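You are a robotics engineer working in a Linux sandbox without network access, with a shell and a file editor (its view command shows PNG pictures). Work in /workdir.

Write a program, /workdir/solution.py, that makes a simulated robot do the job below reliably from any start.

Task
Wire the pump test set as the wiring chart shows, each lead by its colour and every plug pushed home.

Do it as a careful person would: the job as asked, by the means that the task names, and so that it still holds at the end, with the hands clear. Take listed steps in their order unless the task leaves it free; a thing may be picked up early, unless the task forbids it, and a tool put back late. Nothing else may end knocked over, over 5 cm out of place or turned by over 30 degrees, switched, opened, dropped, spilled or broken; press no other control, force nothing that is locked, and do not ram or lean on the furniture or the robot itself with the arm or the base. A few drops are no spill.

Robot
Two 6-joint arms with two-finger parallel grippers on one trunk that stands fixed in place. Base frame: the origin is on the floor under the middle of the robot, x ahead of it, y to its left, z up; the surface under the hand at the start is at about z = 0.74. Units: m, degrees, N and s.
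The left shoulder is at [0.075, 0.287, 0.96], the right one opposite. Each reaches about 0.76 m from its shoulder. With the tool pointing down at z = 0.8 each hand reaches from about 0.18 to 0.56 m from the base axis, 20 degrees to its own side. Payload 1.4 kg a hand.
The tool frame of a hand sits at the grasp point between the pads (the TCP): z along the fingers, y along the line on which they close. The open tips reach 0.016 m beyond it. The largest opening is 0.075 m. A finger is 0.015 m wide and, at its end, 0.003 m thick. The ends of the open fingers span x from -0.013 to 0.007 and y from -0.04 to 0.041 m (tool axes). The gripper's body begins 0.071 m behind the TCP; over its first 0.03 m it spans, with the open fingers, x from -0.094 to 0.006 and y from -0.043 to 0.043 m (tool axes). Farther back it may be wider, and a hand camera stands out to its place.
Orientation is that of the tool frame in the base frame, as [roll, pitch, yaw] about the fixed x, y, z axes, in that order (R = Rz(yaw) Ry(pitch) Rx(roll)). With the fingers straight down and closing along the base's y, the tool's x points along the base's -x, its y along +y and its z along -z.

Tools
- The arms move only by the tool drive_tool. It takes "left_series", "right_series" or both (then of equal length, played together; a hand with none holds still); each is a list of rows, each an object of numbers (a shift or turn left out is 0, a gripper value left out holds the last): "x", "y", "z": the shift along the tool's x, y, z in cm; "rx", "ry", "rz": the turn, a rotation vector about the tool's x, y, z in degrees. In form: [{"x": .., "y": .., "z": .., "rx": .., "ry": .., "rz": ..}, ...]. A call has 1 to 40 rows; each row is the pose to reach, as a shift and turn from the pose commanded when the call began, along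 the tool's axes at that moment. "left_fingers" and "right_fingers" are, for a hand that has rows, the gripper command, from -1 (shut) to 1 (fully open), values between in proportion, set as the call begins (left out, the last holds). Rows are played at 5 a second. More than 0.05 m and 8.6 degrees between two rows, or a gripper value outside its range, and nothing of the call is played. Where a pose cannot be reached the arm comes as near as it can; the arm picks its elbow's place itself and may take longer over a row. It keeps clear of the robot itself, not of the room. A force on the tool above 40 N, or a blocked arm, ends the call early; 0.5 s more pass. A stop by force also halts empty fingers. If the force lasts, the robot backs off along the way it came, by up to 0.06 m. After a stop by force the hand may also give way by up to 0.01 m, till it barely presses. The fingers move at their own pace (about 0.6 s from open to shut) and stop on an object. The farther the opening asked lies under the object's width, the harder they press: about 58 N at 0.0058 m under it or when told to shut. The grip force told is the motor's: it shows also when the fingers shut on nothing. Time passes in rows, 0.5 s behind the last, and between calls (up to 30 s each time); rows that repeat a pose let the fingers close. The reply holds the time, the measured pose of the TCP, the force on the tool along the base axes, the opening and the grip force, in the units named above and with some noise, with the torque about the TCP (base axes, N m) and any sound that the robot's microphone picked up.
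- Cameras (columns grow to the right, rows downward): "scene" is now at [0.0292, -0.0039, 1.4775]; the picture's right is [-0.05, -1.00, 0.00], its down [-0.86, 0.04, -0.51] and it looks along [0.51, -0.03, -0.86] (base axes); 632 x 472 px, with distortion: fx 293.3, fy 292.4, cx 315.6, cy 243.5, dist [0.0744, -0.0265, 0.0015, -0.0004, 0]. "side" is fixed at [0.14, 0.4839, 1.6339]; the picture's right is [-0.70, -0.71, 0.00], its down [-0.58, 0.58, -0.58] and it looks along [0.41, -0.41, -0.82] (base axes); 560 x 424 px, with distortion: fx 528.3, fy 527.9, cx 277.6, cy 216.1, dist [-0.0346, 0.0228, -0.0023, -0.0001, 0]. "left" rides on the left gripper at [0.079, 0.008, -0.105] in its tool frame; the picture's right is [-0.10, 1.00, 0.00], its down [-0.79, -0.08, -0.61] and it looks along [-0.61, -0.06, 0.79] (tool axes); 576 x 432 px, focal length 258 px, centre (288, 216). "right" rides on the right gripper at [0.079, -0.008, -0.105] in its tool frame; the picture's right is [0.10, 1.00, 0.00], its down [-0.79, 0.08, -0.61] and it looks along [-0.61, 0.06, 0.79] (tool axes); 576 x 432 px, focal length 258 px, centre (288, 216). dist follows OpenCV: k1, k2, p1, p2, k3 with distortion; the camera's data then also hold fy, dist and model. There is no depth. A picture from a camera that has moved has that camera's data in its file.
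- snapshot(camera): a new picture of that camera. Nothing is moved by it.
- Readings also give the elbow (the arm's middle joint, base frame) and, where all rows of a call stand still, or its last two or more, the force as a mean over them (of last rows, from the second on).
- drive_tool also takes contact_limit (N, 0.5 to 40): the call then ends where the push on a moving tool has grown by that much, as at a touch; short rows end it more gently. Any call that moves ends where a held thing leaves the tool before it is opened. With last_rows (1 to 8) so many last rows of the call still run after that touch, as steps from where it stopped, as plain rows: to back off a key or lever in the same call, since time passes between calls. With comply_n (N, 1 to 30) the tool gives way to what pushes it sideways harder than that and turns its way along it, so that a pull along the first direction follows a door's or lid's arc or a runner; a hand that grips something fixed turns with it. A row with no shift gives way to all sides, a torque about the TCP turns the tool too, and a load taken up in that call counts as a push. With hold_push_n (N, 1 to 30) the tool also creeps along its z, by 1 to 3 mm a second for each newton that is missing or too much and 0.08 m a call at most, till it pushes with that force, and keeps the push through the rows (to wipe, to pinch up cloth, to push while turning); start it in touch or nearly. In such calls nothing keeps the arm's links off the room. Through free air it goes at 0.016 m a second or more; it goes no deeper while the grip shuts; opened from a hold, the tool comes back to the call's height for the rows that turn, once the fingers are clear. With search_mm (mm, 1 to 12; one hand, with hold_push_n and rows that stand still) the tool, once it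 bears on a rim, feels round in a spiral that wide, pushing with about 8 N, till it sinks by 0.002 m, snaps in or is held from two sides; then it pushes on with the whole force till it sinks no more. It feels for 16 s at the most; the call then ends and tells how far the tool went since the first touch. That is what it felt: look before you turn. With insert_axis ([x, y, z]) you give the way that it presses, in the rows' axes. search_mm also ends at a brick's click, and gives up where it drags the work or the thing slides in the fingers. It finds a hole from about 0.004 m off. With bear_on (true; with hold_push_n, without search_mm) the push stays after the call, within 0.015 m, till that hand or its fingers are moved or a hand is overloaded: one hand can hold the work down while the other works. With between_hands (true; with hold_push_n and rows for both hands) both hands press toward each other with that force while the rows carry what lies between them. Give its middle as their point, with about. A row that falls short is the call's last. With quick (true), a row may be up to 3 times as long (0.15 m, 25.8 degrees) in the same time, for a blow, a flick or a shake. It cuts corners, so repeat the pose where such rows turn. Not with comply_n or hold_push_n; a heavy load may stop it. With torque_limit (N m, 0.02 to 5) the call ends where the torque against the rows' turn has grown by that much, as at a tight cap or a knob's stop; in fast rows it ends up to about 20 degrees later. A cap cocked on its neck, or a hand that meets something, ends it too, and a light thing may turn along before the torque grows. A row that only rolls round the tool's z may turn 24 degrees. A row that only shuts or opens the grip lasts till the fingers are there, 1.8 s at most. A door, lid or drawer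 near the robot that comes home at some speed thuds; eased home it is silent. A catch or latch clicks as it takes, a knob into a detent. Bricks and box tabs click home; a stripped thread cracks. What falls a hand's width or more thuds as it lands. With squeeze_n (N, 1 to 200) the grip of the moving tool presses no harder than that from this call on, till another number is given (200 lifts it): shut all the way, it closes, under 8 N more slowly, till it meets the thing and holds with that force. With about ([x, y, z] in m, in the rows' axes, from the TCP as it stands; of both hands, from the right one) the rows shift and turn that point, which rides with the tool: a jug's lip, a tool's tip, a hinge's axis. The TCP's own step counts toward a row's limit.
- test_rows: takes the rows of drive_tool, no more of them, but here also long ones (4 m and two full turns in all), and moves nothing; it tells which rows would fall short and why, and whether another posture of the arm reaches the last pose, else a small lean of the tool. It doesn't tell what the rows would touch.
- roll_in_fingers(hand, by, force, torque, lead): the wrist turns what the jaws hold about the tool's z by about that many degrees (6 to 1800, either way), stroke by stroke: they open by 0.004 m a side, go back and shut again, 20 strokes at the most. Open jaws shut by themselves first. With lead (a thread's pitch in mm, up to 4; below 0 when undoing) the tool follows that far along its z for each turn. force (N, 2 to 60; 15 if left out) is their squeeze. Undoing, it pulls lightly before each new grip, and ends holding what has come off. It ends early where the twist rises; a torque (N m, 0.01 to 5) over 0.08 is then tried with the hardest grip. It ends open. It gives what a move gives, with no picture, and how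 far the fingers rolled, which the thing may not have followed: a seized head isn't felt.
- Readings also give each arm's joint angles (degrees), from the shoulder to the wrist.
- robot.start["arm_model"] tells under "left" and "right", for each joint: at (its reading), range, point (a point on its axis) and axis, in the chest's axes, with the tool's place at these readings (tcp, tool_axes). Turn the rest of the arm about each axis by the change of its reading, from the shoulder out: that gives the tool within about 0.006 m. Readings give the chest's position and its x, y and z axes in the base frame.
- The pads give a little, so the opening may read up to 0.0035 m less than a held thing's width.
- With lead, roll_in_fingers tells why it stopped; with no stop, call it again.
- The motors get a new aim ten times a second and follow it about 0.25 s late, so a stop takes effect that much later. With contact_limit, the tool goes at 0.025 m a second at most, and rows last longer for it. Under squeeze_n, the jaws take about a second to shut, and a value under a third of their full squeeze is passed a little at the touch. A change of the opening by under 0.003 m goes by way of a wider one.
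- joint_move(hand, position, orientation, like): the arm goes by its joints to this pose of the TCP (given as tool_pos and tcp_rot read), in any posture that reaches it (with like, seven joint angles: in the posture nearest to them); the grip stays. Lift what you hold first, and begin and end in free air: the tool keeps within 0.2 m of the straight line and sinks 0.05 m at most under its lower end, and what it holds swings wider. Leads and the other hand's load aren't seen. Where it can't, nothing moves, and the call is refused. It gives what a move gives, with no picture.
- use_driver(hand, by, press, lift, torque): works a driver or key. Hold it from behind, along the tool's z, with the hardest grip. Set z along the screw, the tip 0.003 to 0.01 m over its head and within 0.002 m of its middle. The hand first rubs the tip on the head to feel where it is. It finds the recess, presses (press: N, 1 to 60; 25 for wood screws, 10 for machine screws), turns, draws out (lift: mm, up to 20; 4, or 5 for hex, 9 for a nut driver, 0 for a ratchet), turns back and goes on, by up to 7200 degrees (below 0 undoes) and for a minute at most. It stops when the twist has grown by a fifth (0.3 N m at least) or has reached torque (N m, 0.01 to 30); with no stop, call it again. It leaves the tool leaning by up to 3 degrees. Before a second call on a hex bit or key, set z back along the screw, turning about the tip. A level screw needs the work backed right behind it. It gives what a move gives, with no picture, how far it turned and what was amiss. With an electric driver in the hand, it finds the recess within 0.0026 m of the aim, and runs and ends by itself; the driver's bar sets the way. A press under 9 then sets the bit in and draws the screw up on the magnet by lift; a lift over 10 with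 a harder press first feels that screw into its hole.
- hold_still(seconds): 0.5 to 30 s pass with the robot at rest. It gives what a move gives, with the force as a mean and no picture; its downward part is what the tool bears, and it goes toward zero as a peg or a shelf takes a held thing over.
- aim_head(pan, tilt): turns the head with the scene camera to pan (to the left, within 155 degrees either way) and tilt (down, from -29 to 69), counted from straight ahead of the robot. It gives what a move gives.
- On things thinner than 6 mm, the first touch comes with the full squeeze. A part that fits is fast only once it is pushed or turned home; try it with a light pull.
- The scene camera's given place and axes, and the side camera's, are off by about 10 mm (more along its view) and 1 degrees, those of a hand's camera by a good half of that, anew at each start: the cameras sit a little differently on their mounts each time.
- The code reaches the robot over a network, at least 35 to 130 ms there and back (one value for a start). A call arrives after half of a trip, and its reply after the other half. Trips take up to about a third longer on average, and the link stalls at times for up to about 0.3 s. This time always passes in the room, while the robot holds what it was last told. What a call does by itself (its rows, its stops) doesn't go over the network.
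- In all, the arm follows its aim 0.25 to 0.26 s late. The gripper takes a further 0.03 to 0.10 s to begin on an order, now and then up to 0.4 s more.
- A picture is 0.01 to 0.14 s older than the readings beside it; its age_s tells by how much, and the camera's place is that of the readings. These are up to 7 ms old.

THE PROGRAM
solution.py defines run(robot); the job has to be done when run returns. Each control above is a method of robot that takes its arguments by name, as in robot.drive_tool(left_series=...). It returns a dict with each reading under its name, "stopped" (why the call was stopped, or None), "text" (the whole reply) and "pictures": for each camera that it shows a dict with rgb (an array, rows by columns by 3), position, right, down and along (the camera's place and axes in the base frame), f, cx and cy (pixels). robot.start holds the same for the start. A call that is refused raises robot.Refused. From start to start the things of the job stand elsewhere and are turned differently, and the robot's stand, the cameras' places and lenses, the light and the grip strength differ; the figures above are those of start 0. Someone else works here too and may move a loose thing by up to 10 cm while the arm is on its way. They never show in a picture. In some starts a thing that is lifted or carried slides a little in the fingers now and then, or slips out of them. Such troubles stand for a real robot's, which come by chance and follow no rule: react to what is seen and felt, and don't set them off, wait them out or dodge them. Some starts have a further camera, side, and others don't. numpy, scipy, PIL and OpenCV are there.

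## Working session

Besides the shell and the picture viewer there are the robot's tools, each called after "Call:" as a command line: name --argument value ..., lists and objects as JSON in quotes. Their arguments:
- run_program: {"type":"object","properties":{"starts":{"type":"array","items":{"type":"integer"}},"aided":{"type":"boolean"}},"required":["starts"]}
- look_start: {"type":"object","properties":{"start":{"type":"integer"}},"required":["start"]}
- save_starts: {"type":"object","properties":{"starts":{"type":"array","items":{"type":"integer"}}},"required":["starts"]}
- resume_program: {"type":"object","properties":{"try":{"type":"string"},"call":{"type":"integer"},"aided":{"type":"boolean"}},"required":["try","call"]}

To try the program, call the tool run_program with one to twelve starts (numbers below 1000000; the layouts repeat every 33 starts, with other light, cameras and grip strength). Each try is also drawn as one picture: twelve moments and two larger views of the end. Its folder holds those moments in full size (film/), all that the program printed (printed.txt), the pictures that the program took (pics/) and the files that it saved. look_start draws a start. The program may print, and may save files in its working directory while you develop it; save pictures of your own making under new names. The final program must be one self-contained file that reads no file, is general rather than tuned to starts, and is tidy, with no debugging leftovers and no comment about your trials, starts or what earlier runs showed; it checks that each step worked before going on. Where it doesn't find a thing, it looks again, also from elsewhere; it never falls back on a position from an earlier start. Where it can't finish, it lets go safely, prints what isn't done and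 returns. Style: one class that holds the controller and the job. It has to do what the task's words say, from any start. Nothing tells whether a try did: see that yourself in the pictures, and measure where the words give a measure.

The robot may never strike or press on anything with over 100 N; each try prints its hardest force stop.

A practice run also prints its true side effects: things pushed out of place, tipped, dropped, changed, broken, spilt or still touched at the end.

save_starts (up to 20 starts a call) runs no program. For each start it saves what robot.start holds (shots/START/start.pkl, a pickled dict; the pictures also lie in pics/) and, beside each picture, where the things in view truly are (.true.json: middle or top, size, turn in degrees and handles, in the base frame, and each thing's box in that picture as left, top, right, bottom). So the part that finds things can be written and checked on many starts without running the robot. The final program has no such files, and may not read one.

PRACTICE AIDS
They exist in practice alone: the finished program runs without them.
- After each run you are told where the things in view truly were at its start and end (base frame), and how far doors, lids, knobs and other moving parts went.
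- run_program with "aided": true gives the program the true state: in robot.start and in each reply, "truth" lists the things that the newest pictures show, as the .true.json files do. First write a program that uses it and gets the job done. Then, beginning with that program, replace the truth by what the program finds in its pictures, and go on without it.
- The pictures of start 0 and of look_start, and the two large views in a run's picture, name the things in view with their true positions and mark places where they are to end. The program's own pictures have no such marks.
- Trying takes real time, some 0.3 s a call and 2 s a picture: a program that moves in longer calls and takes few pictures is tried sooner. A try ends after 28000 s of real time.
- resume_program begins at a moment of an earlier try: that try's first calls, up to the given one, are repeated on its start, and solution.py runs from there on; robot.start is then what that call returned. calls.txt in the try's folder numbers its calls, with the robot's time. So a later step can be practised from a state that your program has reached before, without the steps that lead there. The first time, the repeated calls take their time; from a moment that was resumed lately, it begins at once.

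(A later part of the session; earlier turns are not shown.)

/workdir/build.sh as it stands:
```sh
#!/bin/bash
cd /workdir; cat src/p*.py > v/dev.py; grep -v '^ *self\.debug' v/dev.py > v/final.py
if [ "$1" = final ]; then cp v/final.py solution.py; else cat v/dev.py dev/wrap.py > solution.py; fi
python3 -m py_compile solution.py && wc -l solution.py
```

```bash
cd /workdir; ./build.sh final; awk 'length>110' solution.py | wc -l; grep -c debug solution.py; cat src/p4_plugs.py
```

```text
1663 solution.py
0
0

    # ------------------------------------------------------------------ plugs

    @staticmethod
    def off_wood(view):
        """How each pixel's chroma differs from that of the bench."""
        if view.wood is None:
            pixels = project(view, BENCH[40::8, 60:-60:8])
            view.wood = np.median(sample(view.chroma, pixels)[sample(view.free, pixels) > 0.9], axis=0)
        return view.chroma - view.wood

    def foreign(self, view):
        """How surely each pixel shows something else than the bench."""
        return ramp(norm(self.off_wood(view), axis=2), 0.12, 0.2)

    def tint(self, view, colour):
        """How much each pixel has a lead's colour: 0 on the bench, about 1 on the lead."""
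        angle, strength = TINTS[colour]
        axes = frame(yaw=angle)[:2, :2].astype(np.float32) / strength
        along, across = np.moveaxis(self.off_wood(view) @ axes, 2, 0)
        too_strong = ramp(cv2.dilate(along, np.ones((5, 5))), 2.1, 2.7)
        stray = np.maximum(np.abs(across) - 0.17 / strength, 0)
        return (np.clip(along - 1.5 * stray, -0.3, 1.3) * (1 - too_strong)).astype(np.float32)

    def colour_of(self, view, pose):
        """The colour of the lead that is most like what shows of a plug's body at this pose."""
        core = np.mgrid[-BODY:-0.002:0.003, -0.003:0.004:0.003, -0.003:0.004:0.003].reshape(3, 1, -1).T
        pixels = project(view, carry(pose, core))
        shades = sample(self.off_wood(view), pixels)[sample(view.free, pixels) > 0.9]
        if not len(shades):
            return None
        shade = np.median(shades, axis=0)
        return min(SHADES, key=lambda colour: norm(np.linspace(*SHADES[colour]) - shade, axis=1).min())

    def cues(self, view, colour):
        """Each pixel's tint, and how a sharp edge runs there as cosine and sine of twice its angle."""
        if view.grain is None:
            tones = np.log(view.rgb + 5)
            tones = cv2.GaussianBlur(tones, (0, 0), 0.5) - cv2.GaussianBlur(tones, (0, 0), 3)
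            dx, dy = (cv2.Scharr(tones, -1, *order) / 32 for order in ((1, 0), (0, 1)))
            tensor = np.stack([dx * dx - dy * dy, 2 * dx * dy, dx * dx + dy * dy], axis=2)
            tensor = cv2.GaussianBlur(tensor.mean(axis=3), (0, 0), 0.6)
            view.grain = tensor[..., :2] / (tensor[..., 2:] + FAINT_EDGE ** 2)
        return np.dstack([self.tint(view, colour), view.grain])

    def plug_edges(self, view, pose):
        """The pieces of a plug's edges in sight, and for each the side (if any) where it ends."""
        eye, hulls, pieces, owners = carry(inv(pose), view.eye[:3, 3]), [], [], []
        for part, (count, *ends) in enumerate(PLUG_PARTS):
            angles = (np.arange(count) + 0.5) * 2 * np.pi / count
            ring = np.c_[np.zeros(count), np.cos(angles), np.sin(angles)]
            front, rear = (ring * radius + [x, 0, 0] for x, radius in ends)
            outward = np.cross(np.roll(front, -1, axis=0) - front, front - rear)
            facing = np.sum(outward * (eye - front), axis=1) > 0
            lines = [np.stack([front, rear], 1)[facing ^ np.roll(facing, 1) | facing & (part == 0)]]
            for rim, shown in ((front, eye[0] > front[0, 0]), (rear, eye[0] < rear[0, 0])):
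                lines.append(np.stack([rim, np.roll(rim, -1, axis=0)], 1)[(facing | shown) & (part < 2)])
            lines = np.vstack(lines)
            lengths = norm(np.diff(project(view, carry(pose, lines)), axis=1), axis=2)[:, 0]
            for (start, end), cuts in zip(lines, 1 + np.minimum(lengths // 3, 12)):
                points = start + np.arange(cuts + 1)[:, None] * (end - start) / cuts
                pieces += zip(points, points[1:])
                owners += [part] * int(cuts)
            pixels = project(view, carry(pose, np.r_[front, rear])).astype(np.float32)
            hulls.append(cv2.convexHull(pixels)[:, 0])
        edges, hidden, covered = np.swapaxes(pieces, 0, 1), False, False
        pixels, normals = self.edge_pixels(view, pose, edges)
        spots = np.array([pixels - 0.2 * normals, pixels + 0.2 * normals])
        for part, hull in enumerate(hulls):
            legs, rays = np.roll(hull, -1, axis=0) - hull, spots[:, :, None] - hull
            inside = np.all(legs[:, 0] * rays[..., 1] > legs[:, 1] * rays[..., 0], axis=2)
            nearer = np.subtract(owners, part) * (eye[0] - edges[0, :, 0]) > 0
            hidden, covered = hidden | inside.all(axis=0) & nearer, covered | inside
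        return edges[:, ~hidden], (1.0 * covered[0] - covered[1])[~hidden]

    def plug_marks(self, view, poses):
        """Where the edges of a plug lie in the picture, at poses that are near the first."""
        edges, sides = self.plug_edges(view, poses[0])
        start, end = (project(view, points @ poses[:, :3, :3].swapaxes(1, 2) + poses[:, None, :3, 3])
                      for points in edges)
        lengths = norm(end - start, axis=2) + 1e-6
        dx, dy = np.moveaxis(end - start, 2, 0) / lengths
        crosswise = edges[0, :, 0] == edges[1, :, 0]
        return Record(pixels=(start + end) / 2, lengths=lengths * (1 + 1.5 * crosswise), rim=sides != 0,
                      outward=np.dstack([dy, -dx]) * sides[:, None],
                      grain=np.dstack([dy * dy - dx * dx, -2 * dx * dy]))

    def likeness(self, view, cues, poses):
        """For each pose, how well sharp edges and how well the tint show a plug there."""
        marks = self.plug_marks(view, poses)
        inner, outer = (np.minimum(sample(cues, marks.pixels + step * marks.outward)[..., 0], 0.8)
                        for step in (-2, 2))
        values = np.array([np.sum(sample(cues, marks.pixels)[..., 1:] * marks.grain, axis=2),
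                           np.clip((inner - outer) / 0.4, -1, 1)])
        lengths = np.array([marks.lengths, marks.lengths * marks.rim])
        seen = lengths * sample(view.free, marks.pixels)
        return np.sum(values * seen, axis=2) / np.maximum(seen.sum(axis=2), 0.8 * lengths.sum(axis=2))

    def sweep_plug(self, view, cues, pose, across):
        """Shift a plug across the line of sight to where it fits best: (score, pose)."""
        marks = self.plug_marks(view, pose[None])
        scale = (middle(pose) - view.eye[:3, 3]) @ view.eye[:3, 2] / view.focal
        pixels, lengths, reach = marks.pixels[0], marks.lengths[0], int(np.clip(across / scale, 1, 80))
        low = np.floor(pixels.min(axis=0)) - 3
        columns, rows = np.minimum(pixels.max(axis=0) - low + 4, 200).astype(int)
        template = np.zeros((rows, columns, 3), np.float32)
        stamps = [(0, np.c_[0 * lengths, marks.grain[0]] / lengths.sum())]
        stamps += [(step, np.outer(marks.rim, [-0.3 * step, 0, 0]) / (lengths @ marks.rim))
                   for step in (-2, 2)]
        for step, values in stamps:
            u, v = np.minimum(pixels + step * marks.outward[0] - low, 199).round().astype(int).T
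            np.add.at(template, (v, u), values * lengths[:, None])
        window = np.dstack(np.meshgrid(*(np.arange(-reach, size + reach) for size in (columns, rows))))
        seen = sample(cues, window + low) * sample(view.free, window + low)[..., None]
        _, score, _, spot = cv2.minMaxLoc(correlate(seen, template))
        return score, frame(view.eye[:3, :2] @ np.subtract(spot, reach) * scale) @ pose

    def refine_plug(self, view, cues, guess, known, cov):
        """Climb from a guess to the likeliest pose of a plug that is known roughly."""
        pivot, dice = frame((-BODY, 0, 0)), np.random.default_rng(0)
        sight = carry(inv(guess @ pivot), view.eye[:3, 3])
        spread = doubt(0.7, 3)
        spread[:3, :3] += np.outer(sight, sight) * 0.04 ** 2
        spread, best = inv(inv(spread) + inv(cov)), untwist(inv(known @ pivot) @ guess @ pivot)
        for _ in range(6):
            steps = np.r_[[best], dice.multivariate_normal(best, spread, 300)]
            poses = np.tile(np.eye(4), (len(steps), 1, 1))
            poses[:, :3, :3], poses[:, :3, 3] = Rotation.from_rotvec(steps[:, 3:]).as_matrix(), steps[:, :3]
            poses = known @ pivot @ poses @ inv(pivot)
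            sharp, tinted = self.likeness(view, cues, poses)
            scores = sharp + tinted / 2 - 0.01 * np.sum(steps @ inv(cov) * steps, axis=1)
            top = np.argsort(-scores)[:20]
            best, away = steps[top[0]], steps[top] - steps[top[0]]
            spread = away.T @ away / len(top) + spread / 20
        return Record(pose=poses[top[0]], sharp=sharp[top[0]], tinted=tinted[top[0]], score=scores[top[0]],
                      clear=(sharp + tinted)[top[0]])

    def match_plug(self, view, cues, known, cov, turns, depths, across):
        """Search for a plug round a pose: turned, nearer or farther, and shifted in the picture."""
        pivot, guesses = frame((-BODY / 2, 0, 0)), []
        sight = (known @ pivot)[:3, 3] - view.eye[:3, 3]
        for turn, depth in product(turns, depths):
            pose = frame(sight * depth) @ known @ pivot @ turn @ inv(pivot)
            score, pose = self.sweep_plug(view, cues, pose, across)
            step = untwist(inv(known @ pivot) @ pose @ pivot)
            guesses.append((score - 0.01 * step @ inv(cov + doubt(2, 2)) @ step, pose))
        guesses.sort(key=lambda guess: -guess[0])
        return max((self.refine_plug(view, cues, pose, known, cov) for _, pose in guesses[:2]),
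                   key=lambda found: found.score)

    @staticmethod
    def bench_pixels(view):
        """Where a view shows each cell of the bench, and which of them it shows well."""
        pixels = project(view, BENCH)
        return pixels, (sample(view.free, pixels) > 0.9) & (norm(BENCH - view.eye[:3, 3], axis=2) < 0.33)

    def thick_spots(self, view, tint):
        """Places on the bench where the colour lies wider than a cable and no wider than a plug."""
        pixels, shown = self.bench_pixels(view)
        shown &= sample(tint, pixels) > 0.4
        places, pixels, spots = BENCH[shown][:30000], pixels[shown][:30000], []
        if not len(places):
            return spots
        scale = view.focal / ((places - view.eye[:3, 3]) @ view.eye[:3, 2])
        circle = np.array(arc(0, 0, 1, 1, 0, 337.5)) * scale[:, None, None]
        inner, outer = (np.minimum(sample(tint, pixels[:, None] + circle * radius), 1)
                        for radius in (0.004, 0.016))
        scores = np.sort(inner)[:, :8].mean(axis=1) - np.sort(outer)[:, 6]
        while scores.max() > 0.25 and len(spots) < 4:
            spots.append(places[np.argmax(scores)])
            scores[norm(places - spots[-1], axis=1) < 0.024] = 0
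        return spots

    @staticmethod
    def on_cable(view, tint, lines):
        """How well each of these rows of points lies on a cable."""
        pixels = project(view, lines)
        return np.where(sample(view.free, pixels) > 0.9, np.minimum(sample(tint, pixels), 0.8), 0.3).mean(1)

    def tail(self, view, tint, pose):
        """How well a cable, straight or bent, leaves the rear of a lying plug."""
        bend, run = np.meshgrid(np.linspace(-24, 24, 13), np.linspace(0.006, 0.03, 9), indexing="ij")
        points = np.dstack([-0.043 - run, bend * run * (run + 0.006) / 2, -run / 10])
        return self.on_cable(view, tint, carry(pose, points)).max()

    def trace(self, view, tint, pose):
        """Poses along the cable behind a lying plug, each facing the plug."""
        run = np.arange(0, 0.15, 0.005)
        bends = np.mgrid[-0.1:0.11:0.1, -16:17, -96:97:8].reshape(3, -1).T @ [run ** 0, run, run ** 2]
        lines = (-0.043, 0, -0.003) - 0.005 * np.dstack([np.cos(bends), np.sin(bends), 0 * bends]).cumsum(1)
        best = np.argmax(self.on_cable(view, tint, carry(pose, lines)) - 0.03 * bends.std(axis=1))
        return [pose @ frame(point, np.degrees(bend)) for point, bend in zip(lines[best], bends[best])]

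    def follow_cable(self, hand, colour, spot):
        """Find a place on a cable again from close by."""
        view, piece = self.look(hand), np.linspace((-0.02, 0, 0), (0.02, 0, 0), 17)
        moves = np.array(list(product(np.arange(-0.014, 0.0141, 0.001), range(-12, 13, 4))))
        spots = [spot @ frame((0, aside, 0), yaw) for aside, yaw in moves]
        tint = cv2.GaussianBlur(self.tint(view, colour), (0, 0), 3)
        scores = self.on_cable(view, tint, np.array([carry(each, piece) for each in spots]))
        return spots[np.argmax(scores - np.abs(moves) @ (5, 0.001))]

    def right_way_round(self, view, colour, tint, pose):
        """How clearly a lying plug has its pin in front and its cable behind; below 0 if reversed."""
        run = np.linspace(0.003, 0.012, 10)
        pixels = project(view, carry(pose, np.array([run, -BODY - run, -2 * run])[..., None] * (1, 0, 0)))
        sheen = np.log(sample(view.rgb, pixels) + 5) @ BRASS[colour]
        brass = np.where(sample(view.free, pixels) > 0.9, ramp(sheen - np.median(sheen[2]), 0, 0.8), 0.4)
        cable = self.tail(view, tint, pose) - self.tail(view, tint, turned(pose))
        return np.mean(brass[0] - brass[1]) + cable

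    def find_plugs(self, view, colour):
        """The loose plugs of a colour that a view shows."""
        cues, plugs = self.cues(view, colour), []
        for spot in self.thick_spots(view, cues[..., 0]):
            tries = [self.sweep_plug(view, cues, frame(spot, yaw) @ frame((BODY / 2, 0, 0)), 0.012)
                     for yaw in range(0, 360, 12)]
            pose = max(tries, key=lambda item: item[0] + self.tail(view, cues[..., 0], item[1]) / 2)[1]
            for _ in range(2):
                known = frame((*pose[:2, 3], spot[2]), heading(pose))
                found = self.refine_plug(view, cues, pose, known, doubt((12, 12, 4), (2, 3, 12)))
                sure, pose = self.right_way_round(view, colour, cues[..., 0], found.pose), turned(found.pose)
                if sure > 0:
                    break
            if self.colour_of(view, found.pose) == colour:
                plugs.append(Record(colour=colour, clear=found.clear - max(0, 0.8 - sure) / 2,
                                    pose=frame(found.pose[:3, 3], heading(found.pose))))
        return plugs

    def blank_leads(self, view, colour):
        """Mark the pixels of the other bright leads, which may hang before a plug, as unusable."""
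        for other, (_, strength) in TINTS.items():
            if other != colour and strength > 0.5:
                view.free[cv2.dilate(self.tint(view, other), np.ones((3, 3))) > 0.65] = 0

    @staticmethod
    def level(view, pose, plane, limits):
        """Slide a seen plug along the line of sight, which tells little, toward its plane."""
        point = carry(pose, GRIP_POINT)
        sight, height = point - view.eye[:3, 3], carry(inv(plane), point)[2]
        return frame(-sight * np.clip(height, *limits) / (sight @ plane[:3, 2])) @ pose

    def follow_plug(self, hand, plug, across, landed=False):
        """Find a lying plug again from close by; gives how clearly it shows."""
        view, steps = self.look(hand), np.linspace(-1, 1, 5)
        turns = [frame(yaw=yaw) for yaw in np.arange(-700 * across, 700 * across + 2, 4)]
        cov = doubt((600 * across, 600 * across, 2 + 120 * across), (4, 4, 500 * across))
        self.blank_leads(view, plug.colour)
        found = self.match_plug(view, self.cues(view, plug.colour), plug.pose, cov, turns,
                                steps * 4.5 * across, across)
        self.debug4 = view, found
        if self.colour_of(view, found.pose) != plug.colour:
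            return 0
        if found.clear > FAINT:
            plane = frame((0, 0, self.fingertip_level(view.tool, self.gap(hand)) + PLUG_RADIUS))
            pose = self.level(view, found.pose, plane, (-0.002, 0.0007) if landed else (0, 0))
            plug.pose = frame(middle(pose), heading(pose)) @ frame((BODY / 2, 0, 0))
        return found.clear

    def follow_grip(self, view, colour, grip, plane):
        """See how a held plug sits in the fingers now; it is gripped in a known plane of the tool."""
        turns = [frame(tilt=tilt) for tilt in range(-16, 17, 4)]
        found = self.match_plug(view, self.cues(view, colour) * np.float32([0, 1, 1]), view.tool @ grip,
                                doubt((3, 0.4, 2), (2, 3.5, 1.2)), turns, (-0.05, 0, 0.05), 0.008)
        self.debug4 = view, found
        pose = found.pose if found.sharp > 0.3 else view.tool @ grip
        return inv(view.tool) @ self.level(view, pose, view.tool @ plane, (-0.01, 0.01))
```

Call:
run_program --starts '[2016,2031,2038,2017,2018,2019,2020,2021,2022,2023,2024,2025]'

```text
start 2016: the program ran to its end; ended at 954 s after 715 calls; force stops 1, the hardest at 40 N; side effects: none; picture: runs/048_start2016/film.png
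truly, at the start (base frame, m): blue patch lead middle [0.257, -0.13, 0.743]; blue plug middle [0.269, 0.098, 0.746], turned -3.0 degrees; blue plug middle [0.244, -0.358, 0.746], turned -3.0 degrees; red patch lead middle [0.4, -0.008, 0.745]; red plug middle [0.294, 0.191, 0.746], turned 32.0 degrees; red plug middle [0.429, -0.225, 0.746], turned -13.0 degrees; yellow patch lead middle [0.395, -0.099, 0.744]; yellow plug middle [0.449, 0.121, 0.746], turned 170.0 degrees; yellow plug middle [0.358, -0.322, 0.746], turned -3.0 degrees; black patch lead middle [0.377, 0.011, 0.746]; black plug middle [0.379, 0.238, 0.746], turned -4.0 degrees; black plug middle [0.343, -0.213, 0.746], turned -18.0 degrees; brown patch lead middle [0.387, -0.1, 0.743]; brown plug middle [0.391, 0.128, 0.747], turned 0.0 degrees; brown plug middle [0.398, -0.328, 0.746], turned 1.0 degrees
truly, at the end (base frame, m): blue patch lead middle [0.333, -0.185, 0.765]; blue plug middle [0.448, -0.09, 0.785], turned -88.0 degrees; blue plug middle [0.448, -0.268, 0.785], turned 89.0 degrees; red patch lead middle [0.337, 0.134, 0.764]; red plug middle [0.448, 0.241, 0.785], turned -90.0 degrees; red plug middle [0.448, 0.05, 0.785], turned 91.0 degrees; yellow patch lead middle [0.335, -0.226, 0.763]; yellow plug middle [0.448, -0.13, 0.785], turned 90.0 degrees; yellow plug middle [0.448, -0.31, 0.785], turned 90.0 degrees; black patch lead middle [0.335, 0.109, 0.766]; black plug middle [0.448, 0.199, 0.785], turned -91.0 degrees; black plug middle [0.448, 0.01, 0.785], turned 92.0 degrees; brown patch lead middle [0.359, -0.203, 0.772]; brown plug middle [0.448, -0.05, 0.785], turned -89.0 degrees; brown plug middle [0.448, -0.352, 0.785], turned 88.0 degrees; torn diaphragm middle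 [0.29, 0.54, 0.749], turned -20.0 degrees
All five leads are plugged in as the chart shows.

start 2031: the program ran to its end; ended at 1090 s after 796 calls; force stops 1, the hardest at 40 N; side effects: none; picture: runs/048_start2031/film.png
truly, at the start (base frame, m): blue patch lead middle [0.286, -0.111, 0.743]; blue plug middle [0.238, 0.104, 0.747], turned 26.0 degrees; blue plug middle [0.291, -0.337, 0.746], turned 3.0 degrees; red patch lead middle [0.277, 0.004, 0.744]; red plug middle [0.26, 0.23, 0.746], turned 5.0 degrees; red plug middle [0.33, -0.213, 0.747], turned 23.0 degrees; yellow patch lead middle [0.391, -0.056, 0.743]; yellow plug middle [0.445, 0.166, 0.747], turned -13.0 degrees; yellow plug middle [0.339, -0.278, 0.746], turned -13.0 degrees; black patch lead middle [0.394, 0.109, 0.743]; black plug middle [0.436, 0.333, 0.746], turned -11.0 degrees; black plug middle [0.351, -0.115, 0.746], turned -11.0 degrees; brown patch lead middle [0.43, 0.02, 0.743]; brown plug middle [0.433, 0.248, 0.746], turned -1.0 degrees; brown plug middle [0.428, -0.208, 0.746], turned -1.0 degrees
truly, at the end (base frame, m): blue patch lead middle [0.334, -0.135, 0.764]; blue plug middle [0.448, -0.04, 0.785], turned -90.0 degrees; blue plug middle [0.448, -0.218, 0.785], turned 90.0 degrees; red patch lead middle [0.336, 0.19, 0.764]; red plug middle [0.448, 0.291, 0.785], turned -91.0 degrees; red plug middle [0.448, 0.1, 0.785], turned 90.0 degrees; yellow patch lead middle [0.334, -0.171, 0.764]; yellow plug middle [0.448, -0.08, 0.785], turned -90.0 degrees; yellow plug middle [0.448, -0.26, 0.785], turned -90.0 degrees; black patch lead middle [0.335, 0.149, 0.766]; black plug middle [0.448, 0.249, 0.785], turned -91.0 degrees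; black plug middle [0.448, 0.06, 0.785], turned 90.0 degrees; brown patch lead middle [0.358, -0.152, 0.771]; brown plug middle [0.448, 0.0, 0.785], turned -89.0 degrees; brown plug middle [0.447, -0.302, 0.785], turned 90.0 degrees; torn diaphragm middle [0.29, 0.59, 0.749], turned -20.0 degrees
Setback: the right hand met something (stopped in row 1 (right hand): the held thing left the tool; the commanded pose is now the measured one).
Setback: the fingers did not close on the yellow plug alone.
All five leads are plugged in as the chart shows.

start 2038: the program ran to its end; ended at 1007 s after 741 calls; force stops 3, the hardest at 40 N; side effects: none; picture: runs/048_start2038/film.png
truly, at the start (base frame, m): blue patch lead middle [0.238, -0.068, 0.743]; blue plug middle [0.239, 0.16, 0.746], turned 0.0 degrees; blue plug middle [0.236, -0.295, 0.746], turned 0.0 degrees; red patch lead middle [0.314, 0.128, 0.743]; red plug middle [0.341, 0.355, 0.746], turned -7.0 degrees; red plug middle [0.288, -0.098, 0.746], turned -7.0 degrees; yellow patch lead middle [0.411, -0.121, 0.744]; yellow plug middle [0.389, 0.102, 0.747], turned 11.0 degrees; yellow plug middle [0.404, -0.348, 0.746], turned -3.0 degrees; black patch lead middle [0.364, 0.05, 0.743]; black plug middle [0.373, 0.278, 0.746], turned -2.0 degrees; black plug middle [0.355, -0.178, 0.746], turned -2.0 degrees; brown patch lead middle [0.417, 0.05, 0.743]; brown plug middle [0.43, 0.278, 0.746], turned -3.0 degrees; brown plug middle [0.397, -0.177, 0.746], turned -6.0 degrees
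truly, at the end (base frame, m): blue patch lead middle [0.358, -0.113, 0.817]; blue plug middle [0.448, -0.04, 0.785], turned -90.0 degrees; blue plug middle [0.448, -0.218, 0.785], turned 92.0 degrees; red patch lead middle [0.335, 0.19, 0.766]; red plug middle [0.448, 0.291, 0.785], turned -91.0 degrees; red plug middle [0.448, 0.1, 0.785], turned 90.0 degrees; yellow patch lead middle [0.334, -0.177, 0.765]; yellow plug middle [0.448, -0.08, 0.785], turned -90.0 degrees; yellow plug middle [0.448, -0.26, 0.785], turned 89.0 degrees; black patch lead middle [0.335, 0.149, 0.764]; black plug middle [0.448, 0.249, 0.785], turned -90.0 degrees; black plug middle [0.448, 0.06, 0.785], turned 90.0 degrees; brown patch lead middle [0.356, -0.148, 0.772]; brown plug middle [0.448, 0.0, 0.785], turned -89.0 degrees; brown plug middle [0.448, -0.302, 0.785], turned 89.0 degrees; torn diaphragm middle [0.29, 0.59, 0.749], turned -20.0 degrees
Setback: the right hand met something (stopped in row 8 (right hand): the force on the tool passed its limit at 40 N (the readings are from after the stop); the commanded pose is now the measured one).
Setback: the right hand met something (stopped in row 13 (right hand): the arm was blocked; the commanded pose is now the measured one).
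Setback: there is no room to take hold of the yellow lead.
Setback: the right hand met something (stopped in row 9 (right hand): the force on the tool passed its limit at 40 N (the readings are from after the stop); the commanded pose is now the measured one).
All five leads are plugged in as the chart shows.

start 2017: the program ran to its end; ended at 1055 s after 824 calls; force stops 3, the hardest at 40 N; side effects: none; picture: runs/048_start2017/film.png
truly, at the start (base frame, m): blue patch lead middle [0.308, -0.038, 0.743]; blue plug middle [0.31, 0.19, 0.746], turned -1.0 degrees; blue plug middle [0.306, -0.266, 0.746], turned -1.0 degrees; red patch lead middle [0.339, 0.088, 0.743]; red plug middle [0.347, 0.316, 0.746], turned -2.0 degrees; red plug middle [0.332, -0.14, 0.746], turned -2.0 degrees; yellow patch lead middle [0.384, -0.034, 0.743]; yellow plug middle [0.381, 0.194, 0.746], turned 1.0 degrees; yellow plug middle [0.387, -0.262, 0.746], turned 1.0 degrees; black patch lead middle [0.457, 0.047, 0.744]; black plug middle [0.431, 0.274, 0.746], turned -175.0 degrees; black plug middle [0.483, -0.18, 0.746], turned 2.0 degrees; brown patch lead middle [0.459, -0.029, 0.743]; brown plug middle [0.473, 0.198, 0.746], turned -4.0 degrees; brown plug middle [0.455, -0.257, 0.746], turned 1.0 degrees
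truly, at the end (base frame, m): blue patch lead middle [0.384, -0.135, 0.765]; blue plug middle [0.498, -0.04, 0.785], turned -90.0 degrees; blue plug middle [0.498, -0.218, 0.785], turned 89.0 degrees; red patch lead middle [0.385, 0.19, 0.765]; red plug middle [0.498, 0.291, 0.785], turned -91.0 degrees; red plug middle [0.498, 0.1, 0.785], turned 89.0 degrees; yellow patch lead middle [0.384, -0.176, 0.764]; yellow plug middle [0.498, -0.08, 0.785], turned -90.0 degrees; yellow plug middle [0.498, -0.26, 0.785], turned 89.0 degrees; black patch lead middle [0.385, 0.148, 0.765]; black plug middle [0.498, 0.249, 0.785], turned -90.0 degrees; black plug middle [0.498, 0.06, 0.785], turned 90.0 degrees; brown patch lead middle [0.409, -0.153, 0.77]; brown plug middle [0.498, 0.0, 0.785], turned -89.0 degrees; brown plug middle [0.497, -0.302, 0.785], turned 89.0 degrees; torn diaphragm middle [0.34, 0.59, 0.749], turned -20.0 degrees
Setback: the brown plug did not go into its socket.
All five leads are plugged in as the chart shows.

start 2018: the program ran to its end; ended at 888 s after 678 calls; force stops 0; side effects: none; picture: runs/048_start2018/film.png
truly, at the start (base frame, m): blue patch lead middle [0.316, -0.043, 0.744]; blue plug middle [0.302, 0.184, 0.746], turned 4.0 degrees; blue plug middle [0.329, -0.271, 0.746], turned 4.0 degrees; red patch lead middle [0.322, 0.079, 0.744]; red plug middle [0.316, 0.306, 0.746], turned 1.0 degrees; red plug middle [0.327, -0.149, 0.746], turned -1.0 degrees; yellow patch lead middle [0.391, -0.069, 0.743]; yellow plug middle [0.383, 0.158, 0.746], turned 2.0 degrees; yellow plug middle [0.399, -0.297, 0.746], turned 2.0 degrees; black patch lead middle [0.456, 0.056, 0.743]; black plug middle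 [0.43, 0.282, 0.746], turned 5.0 degrees; black plug middle [0.481, -0.171, 0.746], turned 6.0 degrees; brown patch lead middle [0.436, -0.052, 0.743]; brown plug middle [0.419, 0.174, 0.746], turned 8.0 degrees; brown plug middle [0.436, -0.28, 0.746], turned -1.0 degrees
truly, at the end (base frame, m): blue patch lead middle [0.384, -0.135, 0.764]; blue plug middle [0.498, -0.04, 0.785], turned -90.0 degrees; blue plug middle [0.498, -0.218, 0.785], turned 91.0 degrees; red patch lead middle [0.385, 0.189, 0.765]; red plug middle [0.498, 0.291, 0.785], turned -87.0 degrees; red plug middle [0.498, 0.1, 0.785], turned 91.0 degrees; yellow patch lead middle [0.383, -0.175, 0.765]; yellow plug middle [0.498, -0.08, 0.785], turned -89.0 degrees; yellow plug middle [0.498, -0.26, 0.785], turned 91.0 degrees; black patch lead middle [0.385, 0.148, 0.764]; black plug middle [0.498, 0.249, 0.785], turned -90.0 degrees; black plug middle [0.498, 0.06, 0.785], turned 90.0 degrees; brown patch lead middle [0.409, -0.153, 0.769]; brown plug middle [0.498, 0.0, 0.785], turned -89.0 degrees; brown plug middle [0.498, -0.302, 0.785], turned 91.0 degrees; torn diaphragm middle [0.34, 0.59, 0.749], turned -20.0 degrees
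All five leads are plugged in as the chart shows.

start 2019: the program ran to its end; ended at 1088 s after 842 calls; force stops 0; side effects: none; picture: runs/048_start2019/film.png
truly, at the start (base frame, m): blue patch lead middle [0.397, -0.137, 0.746]; blue plug middle [0.44, 0.086, 0.746], turned -7.0 degrees; blue plug middle [0.332, -0.355, 0.746], turned -20.0 degrees; red patch lead middle [0.415, 0.088, 0.745]; red plug middle [0.395, 0.316, 0.747], turned 4.0 degrees; red plug middle [0.422, -0.14, 0.746], turned -177.0 degrees; yellow patch lead middle [0.318, -0.039, 0.743]; yellow plug middle [0.314, 0.189, 0.746], turned 1.0 degrees; yellow plug middle [0.323, -0.267, 0.746], turned 1.0 degrees; black patch lead middle [0.359, 0.047, 0.743]; black plug middle [0.354, 0.274, 0.746], turned 1.0 degrees; black plug middle [0.367, -0.181, 0.746], turned 4.0 degrees; brown patch lead middle [0.406, -0.065, 0.743]; brown plug middle [0.424, 0.162, 0.746], turned -178.0 degrees; brown plug middle [0.385, -0.291, 0.746], turned -4.0 degrees
truly, at the end (base frame, m): blue patch lead middle [0.335, -0.134, 0.763]; blue plug middle [0.448, -0.04, 0.785], turned 89.0 degrees; blue plug middle [0.448, -0.218, 0.785], turned 90.0 degrees; red patch lead middle [0.334, 0.195, 0.766]; red plug middle [0.448, 0.291, 0.785], turned -90.0 degrees; red plug middle [0.448, 0.1, 0.785], turned -90.0 degrees; yellow patch lead middle [0.333, -0.176, 0.768]; yellow plug middle [0.448, -0.08, 0.785], turned -90.0 degrees; yellow plug middle [0.448, -0.26, 0.785], turned 88.0 degrees; black patch lead middle [0.335, 0.15, 0.764]; black plug middle [0.447, 0.249, 0.785], turned -90.0 degrees; black plug middle [0.448, 0.06, 0.785], turned 92.0 degrees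; brown patch lead middle [0.359, -0.152, 0.775]; brown plug middle [0.448, 0.0, 0.785], turned 90.0 degrees; brown plug middle [0.448, -0.302, 0.785], turned 89.0 degrees; torn diaphragm middle [0.29, 0.59, 0.749], turned -20.0 degrees
All five leads are plugged in as the chart shows.

start 2020: the program ran to its end; ended at 1101 s after 827 calls; force stops 0; side effects: none; picture: runs/048_start2020/film.png
truly, at the start (base frame, m): blue patch lead middle [0.276, -0.064, 0.743]; blue plug middle [0.344, 0.145, 0.746], turned -36.0 degrees; blue plug middle [0.299, -0.284, 0.746], turned -163.0 degrees; red patch lead middle [0.318, -0.003, 0.743]; red plug middle [0.309, 0.225, 0.746], turned 3.0 degrees; red plug middle [0.33, -0.231, 0.746], turned 2.0 degrees; yellow patch lead middle [0.406, -0.148, 0.743]; yellow plug middle [0.378, 0.076, 0.746], turned 15.0 degrees; yellow plug middle [0.42, -0.374, 0.746], turned 6.0 degrees; black patch lead middle [0.384, 0.01, 0.743]; black plug middle [0.367, 0.237, 0.746], turned 6.0 degrees; black plug middle [0.41, -0.215, 0.746], turned 11.0 degrees; brown patch lead middle [0.466, 0.039, 0.743]; brown plug middle [0.474, 0.267, 0.746], turned -2.0 degrees; brown plug middle [0.459, -0.189, 0.746], turned -2.0 degrees
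truly, at the end (base frame, m): blue patch lead middle [0.383, -0.133, 0.767]; blue plug middle [0.498, -0.04, 0.785], turned -90.0 degrees; blue plug middle [0.498, -0.218, 0.785], turned -91.0 degrees; red patch lead middle [0.385, 0.19, 0.766]; red plug middle [0.498, 0.291, 0.785], turned -91.0 degrees; red plug middle [0.498, 0.1, 0.785], turned 91.0 degrees; yellow patch lead middle [0.384, -0.176, 0.764]; yellow plug middle [0.498, -0.08, 0.785], turned -89.0 degrees; yellow plug middle [0.498, -0.26, 0.785], turned 90.0 degrees; black patch lead middle [0.385, 0.149, 0.763]; black plug middle [0.498, 0.249, 0.785], turned -88.0 degrees; black plug middle [0.498, 0.06, 0.785], turned 92.0 degrees; brown patch lead middle [0.409, -0.153, 0.77]; brown plug middle [0.498, 0.0, 0.785], turned -90.0 degrees; brown plug middle [0.498, -0.302, 0.785], turned 88.0 degrees; torn diaphragm middle [0.34, 0.59, 0.749], turned -20.0 degrees
Setback: the left hand was held back.
All five leads are plugged in as the chart shows.

start 2021: the program ran to its end; ended at 783 s after 614 calls; force stops 0; side effects: none; picture: runs/048_start2021/film.png
truly, at the start (base frame, m): blue patch lead middle [0.241, 0.02, 0.743]; blue plug middle [0.243, 0.248, 0.746], turned 0.0 degrees; blue plug middle [0.239, -0.208, 0.746], turned 0.0 degrees; red patch lead middle [0.292, 0.094, 0.743]; red plug middle [0.296, 0.322, 0.746], turned -1.0 degrees; red plug middle [0.289, -0.134, 0.746], turned -1.0 degrees; yellow patch lead middle [0.323, -0.036, 0.743]; yellow plug middle [0.337, 0.192, 0.746], turned -3.0 degrees; yellow plug middle [0.31, -0.263, 0.746], turned -3.0 degrees; black patch lead middle [0.367, 0.055, 0.743]; black plug middle [0.383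, 0.282, 0.746], turned -4.0 degrees; black plug middle [0.351, -0.172, 0.746], turned -4.0 degrees; brown patch lead middle [0.419, -0.039, 0.743]; brown plug middle [0.426, 0.189, 0.746], turned -2.0 degrees; brown plug middle [0.412, -0.267, 0.746], turned -2.0 degrees
truly, at the end (base frame, m): blue patch lead middle [0.333, -0.134, 0.765]; blue plug middle [0.448, -0.04, 0.785], turned -89.0 degrees; blue plug middle [0.448, -0.218, 0.785], turned 91.0 degrees; red patch lead middle [0.335, 0.19, 0.765]; red plug middle [0.447, 0.291, 0.785], turned -90.0 degrees; red plug middle [0.448, 0.1, 0.785], turned 92.0 degrees; yellow patch lead middle [0.334, -0.176, 0.764]; yellow plug middle [0.448, -0.08, 0.785], turned -90.0 degrees; yellow plug middle [0.448, -0.26, 0.785], turned 90.0 degrees; black patch lead middle [0.335, 0.149, 0.763]; black plug middle [0.448, 0.249, 0.785], turned -88.0 degrees; black plug middle [0.448, 0.06, 0.785], turned 92.0 degrees; brown patch lead middle [0.359, -0.153, 0.77]; brown plug middle [0.448, 0.0, 0.785], turned -90.0 degrees; brown plug middle [0.448, -0.302, 0.785], turned 89.0 degrees; torn diaphragm middle [0.29, 0.59, 0.749], turned -20.0 degrees
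All five leads are plugged in as the chart shows.

start 2022: the program ran to its end; ended at 904 s after 663 calls; force stops 1, the hardest at 40 N; side effects: none; picture: runs/048_start2022/film.png
truly, at the start (base frame, m): blue patch lead middle [0.249, -0.161, 0.743]; blue plug middle [0.245, 0.067, 0.746], turned 1.0 degrees; blue plug middle [0.254, -0.389, 0.746], turned 1.0 degrees; red patch lead middle [0.271, -0.01, 0.743]; red plug middle [0.25, 0.216, 0.746], turned 5.0 degrees; red plug middle [0.293, -0.237, 0.746], turned 5.0 degrees; yellow patch lead middle [0.313, -0.118, 0.743]; yellow plug middle [0.322, 0.109, 0.746], turned -2.0 degrees; yellow plug middle [0.305, -0.346, 0.746], turned -2.0 degrees; black patch lead middle [0.364, -0.004, 0.744]; black plug middle [0.344, 0.222, 0.746], turned 0.0 degrees; black plug middle [0.422, -0.223, 0.746], turned 19.0 degrees; brown patch lead middle [0.384, -0.077, 0.743]; brown plug middle [0.384, 0.143, 0.746], turned 13.0 degrees; brown plug middle [0.388, -0.296, 0.746], turned 16.0 degrees
truly, at the end (base frame, m): blue patch lead middle [0.334, -0.236, 0.766]; blue plug middle [0.448, -0.14, 0.785], turned -90.0 degrees; blue plug middle [0.448, -0.318, 0.785], turned 89.0 degrees; red patch lead middle [0.335, 0.089, 0.765]; red plug middle [0.448, 0.191, 0.785], turned -89.0 degrees; red plug middle [0.448, 0.0, 0.785], turned 91.0 degrees; yellow patch lead middle [0.334, -0.276, 0.764]; yellow plug middle [0.448, -0.18, 0.785], turned -88.0 degrees; yellow plug middle [0.448, -0.36, 0.785], turned 92.0 degrees; black patch lead middle [0.335, 0.049, 0.764]; black plug middle [0.448, 0.149, 0.785], turned -89.0 degrees; black plug middle [0.448, -0.04, 0.785],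 turned 90.0 degrees; brown patch lead middle [0.359, -0.253, 0.769]; brown plug middle [0.448, -0.1, 0.785], turned -88.0 degrees; brown plug middle [0.448, -0.402, 0.785], turned 92.0 degrees; torn diaphragm middle [0.29, 0.49, 0.749], turned -20.0 degrees
All five leads are plugged in as the chart shows.

start 2023: the program ran to its end; ended at 1017 s after 764 calls; force stops 0; side effects: none; picture: runs/048_start2023/film.png
truly, at the start (base frame, m): blue patch lead middle [0.33, -0.071, 0.743]; blue plug middle [0.296, 0.145, 0.747], turned 27.0 degrees; blue plug middle [0.322, -0.296, 0.746], turned 1.0 degrees; red patch lead middle [0.325, 0.119, 0.744]; red plug middle [0.295, 0.345, 0.746], turned 5.0 degrees; red plug middle [0.361, -0.106, 0.747], turned 2.0 degrees; yellow patch lead middle [0.375, -0.071, 0.743]; yellow plug middle [0.375, 0.157, 0.746], turned 0.0 degrees; yellow plug middle [0.374, -0.299, 0.746], turned 0.0 degrees; black patch lead middle [0.431, 0.108, 0.744]; black plug middle [0.388, 0.332, 0.746], turned 10.0 degrees; black plug middle [0.47, -0.116, 0.746], turned 10.0 degrees; brown patch lead middle [0.439, 0.0, 0.743]; brown plug middle [0.441, 0.228, 0.746], turned 0.0 degrees; brown plug middle [0.437, -0.228, 0.746], turned 0.0 degrees
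truly, at the end (base frame, m): blue patch lead middle [0.383, -0.134, 0.765]; blue plug middle [0.498, -0.04, 0.785], turned -90.0 degrees; blue plug middle [0.498, -0.218, 0.785], turned 91.0 degrees; red patch lead middle [0.385, 0.189, 0.764]; red plug middle [0.498, 0.291, 0.785], turned -87.0 degrees; red plug middle [0.498, 0.1, 0.785], turned 91.0 degrees; yellow patch lead middle [0.384, -0.176, 0.763]; yellow plug middle [0.498, -0.08, 0.785], turned -88.0 degrees; yellow plug middle [0.498, -0.26, 0.785], turned 92.0 degrees; black patch lead middle [0.385, 0.149, 0.764]; black plug middle [0.498, 0.249, 0.785], turned -90.0 degrees; black plug middle [0.498, 0.06, 0.785], turned 92.0 degrees; brown patch lead middle [0.409, -0.153, 0.769]; brown plug middle [0.498, 0.0, 0.785], turned -88.0 degrees; brown plug middle [0.498, -0.302, 0.785], turned 91.0 degrees; torn diaphragm middle [0.34, 0.59, 0.749], turned -20.0 degrees
All five leads are plugged in as the chart shows.

start 2024: the program ran to its end; ended at 1071 s after 803 calls; force stops 0; side effects: none; picture: runs/048_start2024/film.png
truly, at the start (base frame, m): blue patch lead middle [0.252, -0.052, 0.743]; blue plug middle [0.243, 0.176, 0.746], turned 2.0 degrees; blue plug middle [0.26, -0.28, 0.746], turned 2.0 degrees; red patch lead middle [0.265, 0.099, 0.743]; red plug middle [0.244, 0.326, 0.746], turned 5.0 degrees; red plug middle [0.286, -0.128, 0.746], turned 5.0 degrees; yellow patch lead middle [0.342, -0.058, 0.743]; yellow plug middle [0.336, 0.17, 0.746], turned 2.0 degrees; yellow plug middle [0.349, -0.286, 0.746], turned 2.0 degrees; black patch lead middle [0.378, 0.11, 0.743]; black plug middle [0.358, 0.336, 0.746], turned 7.0 degrees; black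 plug middle [0.391, -0.117, 0.746], turned 5.0 degrees; brown patch lead middle [0.406, 0.032, 0.743]; brown plug middle [0.384, 0.259, 0.746], turned 5.0 degrees; brown plug middle [0.426, -0.196, 0.746], turned 4.0 degrees
truly, at the end (base frame, m): blue patch lead middle [0.333, -0.135, 0.766]; blue plug middle [0.448, -0.04, 0.785], turned -90.0 degrees; blue plug middle [0.448, -0.218, 0.785], turned 93.0 degrees; red patch lead middle [0.335, 0.189, 0.764]; red plug middle [0.448, 0.291, 0.785], turned -87.0 degrees; red plug middle [0.448, 0.1, 0.785], turned 91.0 degrees; yellow patch lead middle [0.334, -0.175, 0.764]; yellow plug middle [0.448, -0.08, 0.785], turned -90.0 degrees; yellow plug middle [0.448, -0.26, 0.785], turned 90.0 degrees; black patch lead middle [0.335, 0.149, 0.764]; black plug middle [0.448, 0.249, 0.785], turned -90.0 degrees; black plug middle [0.448, 0.06, 0.785], turned 92.0 degrees; brown patch lead middle [0.359, -0.153, 0.77]; brown plug middle [0.448, 0.0, 0.785], turned -89.0 degrees; brown plug middle [0.448, -0.302, 0.785], turned 91.0 degrees; torn diaphragm middle [0.29, 0.59, 0.749], turned -20.0 degrees
Setback: the brown plug did not go into its socket.
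All five leads are plugged in as the chart shows.

start 2025: the program ran to its end; ended at 875 s after 653 calls; force stops 0; side effects: none; picture: runs/048_start2025/film.png
truly, at the start (base frame, m): blue patch lead middle [0.265, -0.079, 0.743]; blue plug middle [0.248, 0.148, 0.746], turned 4.0 degrees; blue plug middle [0.283, -0.306, 0.746], turned 4.0 degrees; red patch lead middle [0.295, 0.159, 0.743]; red plug middle [0.289, 0.387, 0.746], turned 1.0 degrees; red plug middle [0.315, -0.067, 0.747], turned 7.0 degrees; yellow patch lead middle [0.302, 0.001, 0.743]; yellow plug middle [0.312, 0.228, 0.746], turned -3.0 degrees; yellow plug middle [0.291, -0.227, 0.746], turned -3.0 degrees; black patch lead middle [0.371, 0.046, 0.743]; black plug middle [0.374, 0.274, 0.746], turned -1.0 degrees; black plug middle [0.367, -0.182, 0.746], turned -1.0 degrees; brown patch lead middle [0.406, -0.074, 0.743]; brown plug middle [0.43, 0.153, 0.746], turned -6.0 degrees; brown plug middle [0.382, -0.301, 0.746], turned -6.0 degrees
truly, at the end (base frame, m): blue patch lead middle [0.333, -0.133, 0.765]; blue plug middle [0.448, -0.04, 0.785], turned -90.0 degrees; blue plug middle [0.448, -0.218, 0.785], turned 92.0 degrees; red patch lead middle [0.336, 0.19, 0.764]; red plug middle [0.448, 0.291, 0.785], turned -91.0 degrees; red plug middle [0.448, 0.1, 0.785], turned 90.0 degrees; yellow patch lead middle [0.334, -0.176, 0.764]; yellow plug middle [0.448, -0.08, 0.785], turned -89.0 degrees; yellow plug middle [0.448, -0.26, 0.785], turned 90.0 degrees; black patch lead middle [0.335, 0.149, 0.765]; black plug middle [0.448, 0.249, 0.785], turned -87.0 degrees; black plug middle [0.448, 0.06, 0.785], turned 90.0 degrees; brown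 patch lead middle [0.359, -0.153, 0.77]; brown plug middle [0.448, 0.0, 0.785], turned -90.0 degrees; brown plug middle [0.448, -0.302, 0.785], turned 92.0 degrees; torn diaphragm middle [0.29, 0.59, 0.749], turned -20.0 degrees
All five leads are plugged in as the chart shows.
```

View /workdir/runs/048_start2038/film.png

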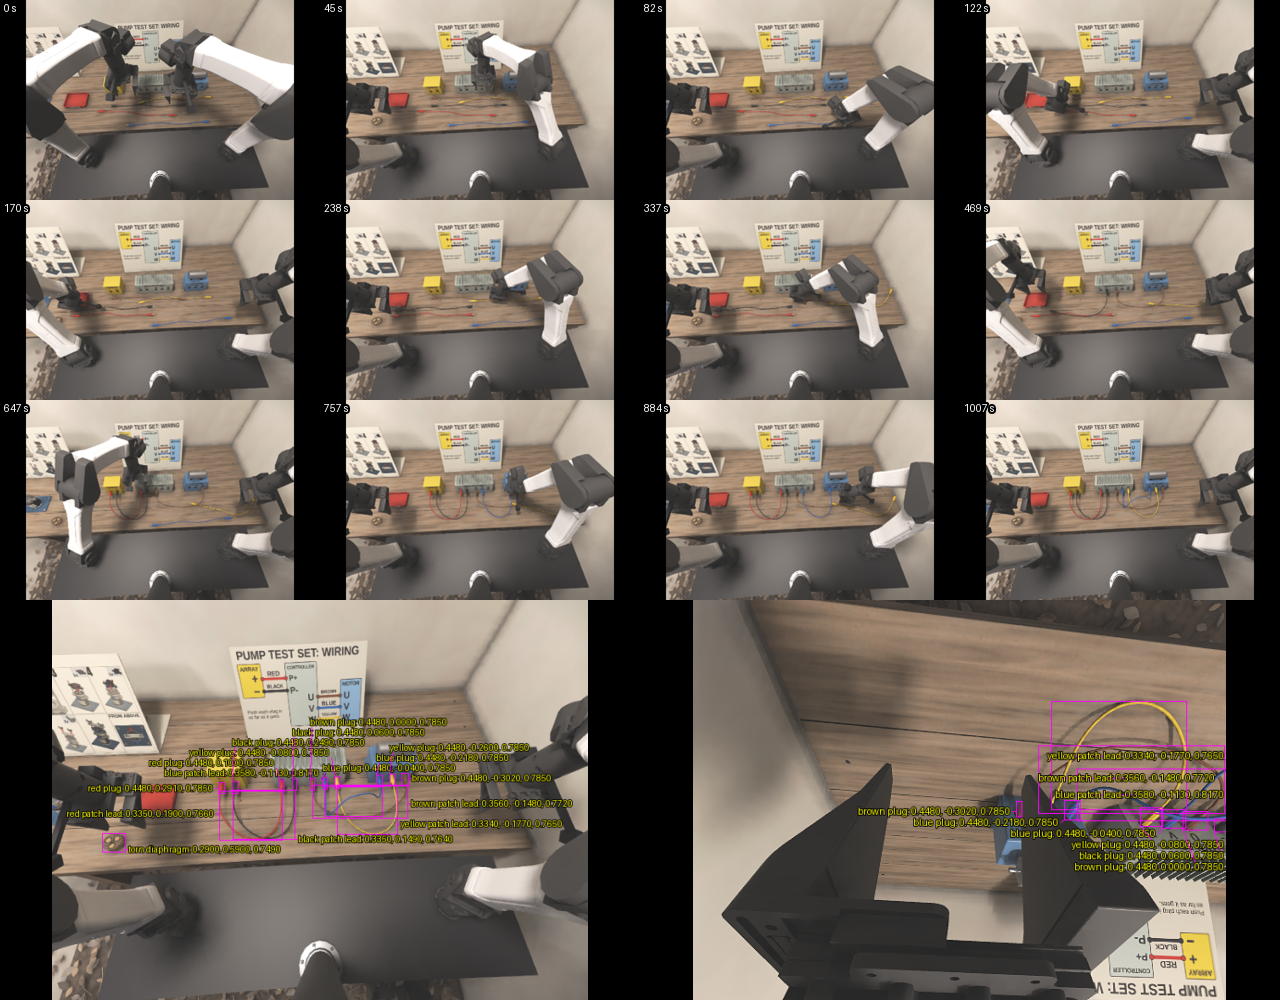

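```bash
cd /workdir; cp solution.py old/solution_048.py; cp -r src old/src_048; ls runs/048_start2038; head -5 runs/048_start2038/calls.txt | cut -c1-250; for s in 2016 2031 2038 2017 2022 2020 2024; do echo == $s; grep -i "limit\|blocked\|left the tool\|thud" runs/048_start$s/calls.txt | grep -vi "contact_limit" | cut -c1-260; done; cat dev/seq.py | head -40
```

```text
calls.txt
film
film.png
pics
printed.txt
solution.py
1 3.3 s drive_tool
2 5.3 s drive_tool
3 5.5 s snapshot
4 9.3 s drive_tool
5 9.5 s snapshot
== 2016
== 2031
== 2038
== 2017
== 2022
== 2020
== 2024
import json,glob,sys
import numpy as np
r=sys.argv[1]; t0,t1=map(float,sys.argv[2:4])
fs=sorted([f for f in glob.glob(f'/workdir/runs/{r}/pics/*.json') if '/000_' not in f],key=lambda f:int(f.split('/')[-1].split('_')[0]))
snaps=[c for c in (l.split() for l in open(f'/workdir/runs/{r}/calls.txt')) if c[3]=='snapshot']
n=0;last=None
for f,s in zip(fs,snaps):
    j=json.load(open(f)); t=float(s[1])
    if not t0<t<t1: continue
    p=np.array(j['position']);a=np.array(j['along']);d=np.array(j['down'])
    if p[2]>0.97: n+=1; continue
    if n: print('   survey',n); n=0; last=None
    tcp=p+0.131*a-0.002*d
    if last is None or np.linalg.norm((tcp-last)[:2])>0.04: print(f'{t:.0f}',f.split('/')[-1][:-5],np.round(tcp,3),'yaw',round(np.degrees(np.arctan2(a[1],a[0]))),'tilt',round(52+np.degrees(np.arcsin(a[2]))))
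    last=tcp
```

```bash
cd /workdir/dev; python3 seq.py 048_start2038 0 1100 | cut -c1-100; ls ../runs/048_start2038/film; cat raw.py | head -50
```

```text
6 004_left [0.379 0.261 0.881] yaw -3 tilt 48
10 006_left [0.378 0.032 0.878] yaw -4 tilt 47
18 010_right [ 0.383 -0.292  0.882] yaw 4 tilt 48
22 013_right [ 0.375 -0.063  0.875] yaw 4 tilt 46
   survey 12
77 052_right [ 0.231 -0.267  0.82 ] yaw -74 tilt 37
   survey 2
116 086_left [0.339 0.326 0.82 ] yaw 83 tilt 37
   survey 2
151 116_left [0.37  0.246 0.822] yaw 84 tilt 37
   survey 2
195 154_right [ 0.401 -0.321  0.822] yaw -89 tilt 37
   survey 2
231 185_right [ 0.392 -0.191  0.826] yaw 82 tilt 9
   survey 14
330 258_right [ 0.402 -0.029  0.82 ] yaw 89 tilt 36
   survey 1
377 297_right [ 0.356 -0.309  0.82 ] yaw -57 tilt 35
418 329_left [0.361 0.074 0.818] yaw -93 tilt 36
   survey 1
475 379_left [0.337 0.375 0.818] yaw 68 tilt 37
496 403_left [0.383 0.252 0.871] yaw -3 tilt 37
522 420_left [0.301 0.075 0.819] yaw -97 tilt 36
537 436_left [0.378 0.102 0.873] yaw -3 tilt 37
   survey 1
566 452_left [0.304 0.407 0.821] yaw 73 tilt 37
580 467_left [0.382 0.292 0.873] yaw -2 tilt 37
   survey 1
614 486_right [ 0.343 -0.538  0.818] yaw -51 tilt 35
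   survey 14
678 535_right [ 0.236 -0.017  0.818] yaw 96 tilt 35
694 553_right [ 0.384 -0.045  0.875] yaw 4 tilt 35
   survey 1
724 573_right [ 0.246 -0.342  0.822] yaw -82 tilt 36
742 592_right [ 0.377 -0.221  0.869] yaw 3 tilt 36
   survey 16
823 646_right [ 0.282 -0.545  0.818] yaw -47 tilt 36
   survey 14
884 694_right [ 0.347 -0.269  0.82 ] yaw 75 tilt 36
912 726_right [ 0.375 -0.095  0.868] yaw 3 tilt 35
   survey 4
947 750_right [ 0.309 -0.398  0.82 ] yaw -69 tilt 35
968 774_right [ 0.385 -0.263  0.871] yaw 4 tilt 36
00_0s.png
01_45s.png
02_82s.png
03_122s.png
04_170s.png
05_238s.png
06_337s.png
07_469s.png
08_647s.png
09_757s.png
10_884s.png
11_1007s.png
"""views from runs without logs (uncalibrated)"""
from off import *
import json
def world(s,c,face,done=()):
    g=load(); w=g['W'](start(s)); R=g['Record']; P=g['PANELS']
    for name,y,lab in (("ARRAY",c+0.26,("*","_")),("CONTROLLER",c,P["CONTROLLER"][2]),("MOTOR",c-0.27,("V","W","U"))):
        b=w.boxes[name]=w.panel_model(name,lab); w.state[b.slot[:2]]=face,y
    for colour,ends in g['CHART'].items():
        for name,label in ends:
            b=w.boxes[name]; w.sockets.append(R(colour=colour,box=b,label=label,done=colour in done or (colour,name[0]) in done,out=0,y=P[name][1][list(b.labels).index(label)]))
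    return g,w
def rawview(w,f,gap=0.075):
    j=json.load(open(f[:-4]+'.json')); j['rgb']=cv2.imread(f)[...,::-1].copy()
    return w.make_view('left' if 'left' in f else 'right',j,gap)
def surveys(r,lo,hi):
    fs=sorted([f for f in glob.glob(f'/workdir/runs/{r}/pics/*.png') if '/000_' not in f and 'scene' not in f],key=lambda f:int(f.split('/')[-1].split('_')[0]))
    return [(f,j['position']) for f in fs for j in [json.load(open(f[:-4]+'.json'))] if lo<=int(f.split('/')[-1].split('_')[0])<=hi and j['position'][2]>0.97]
```

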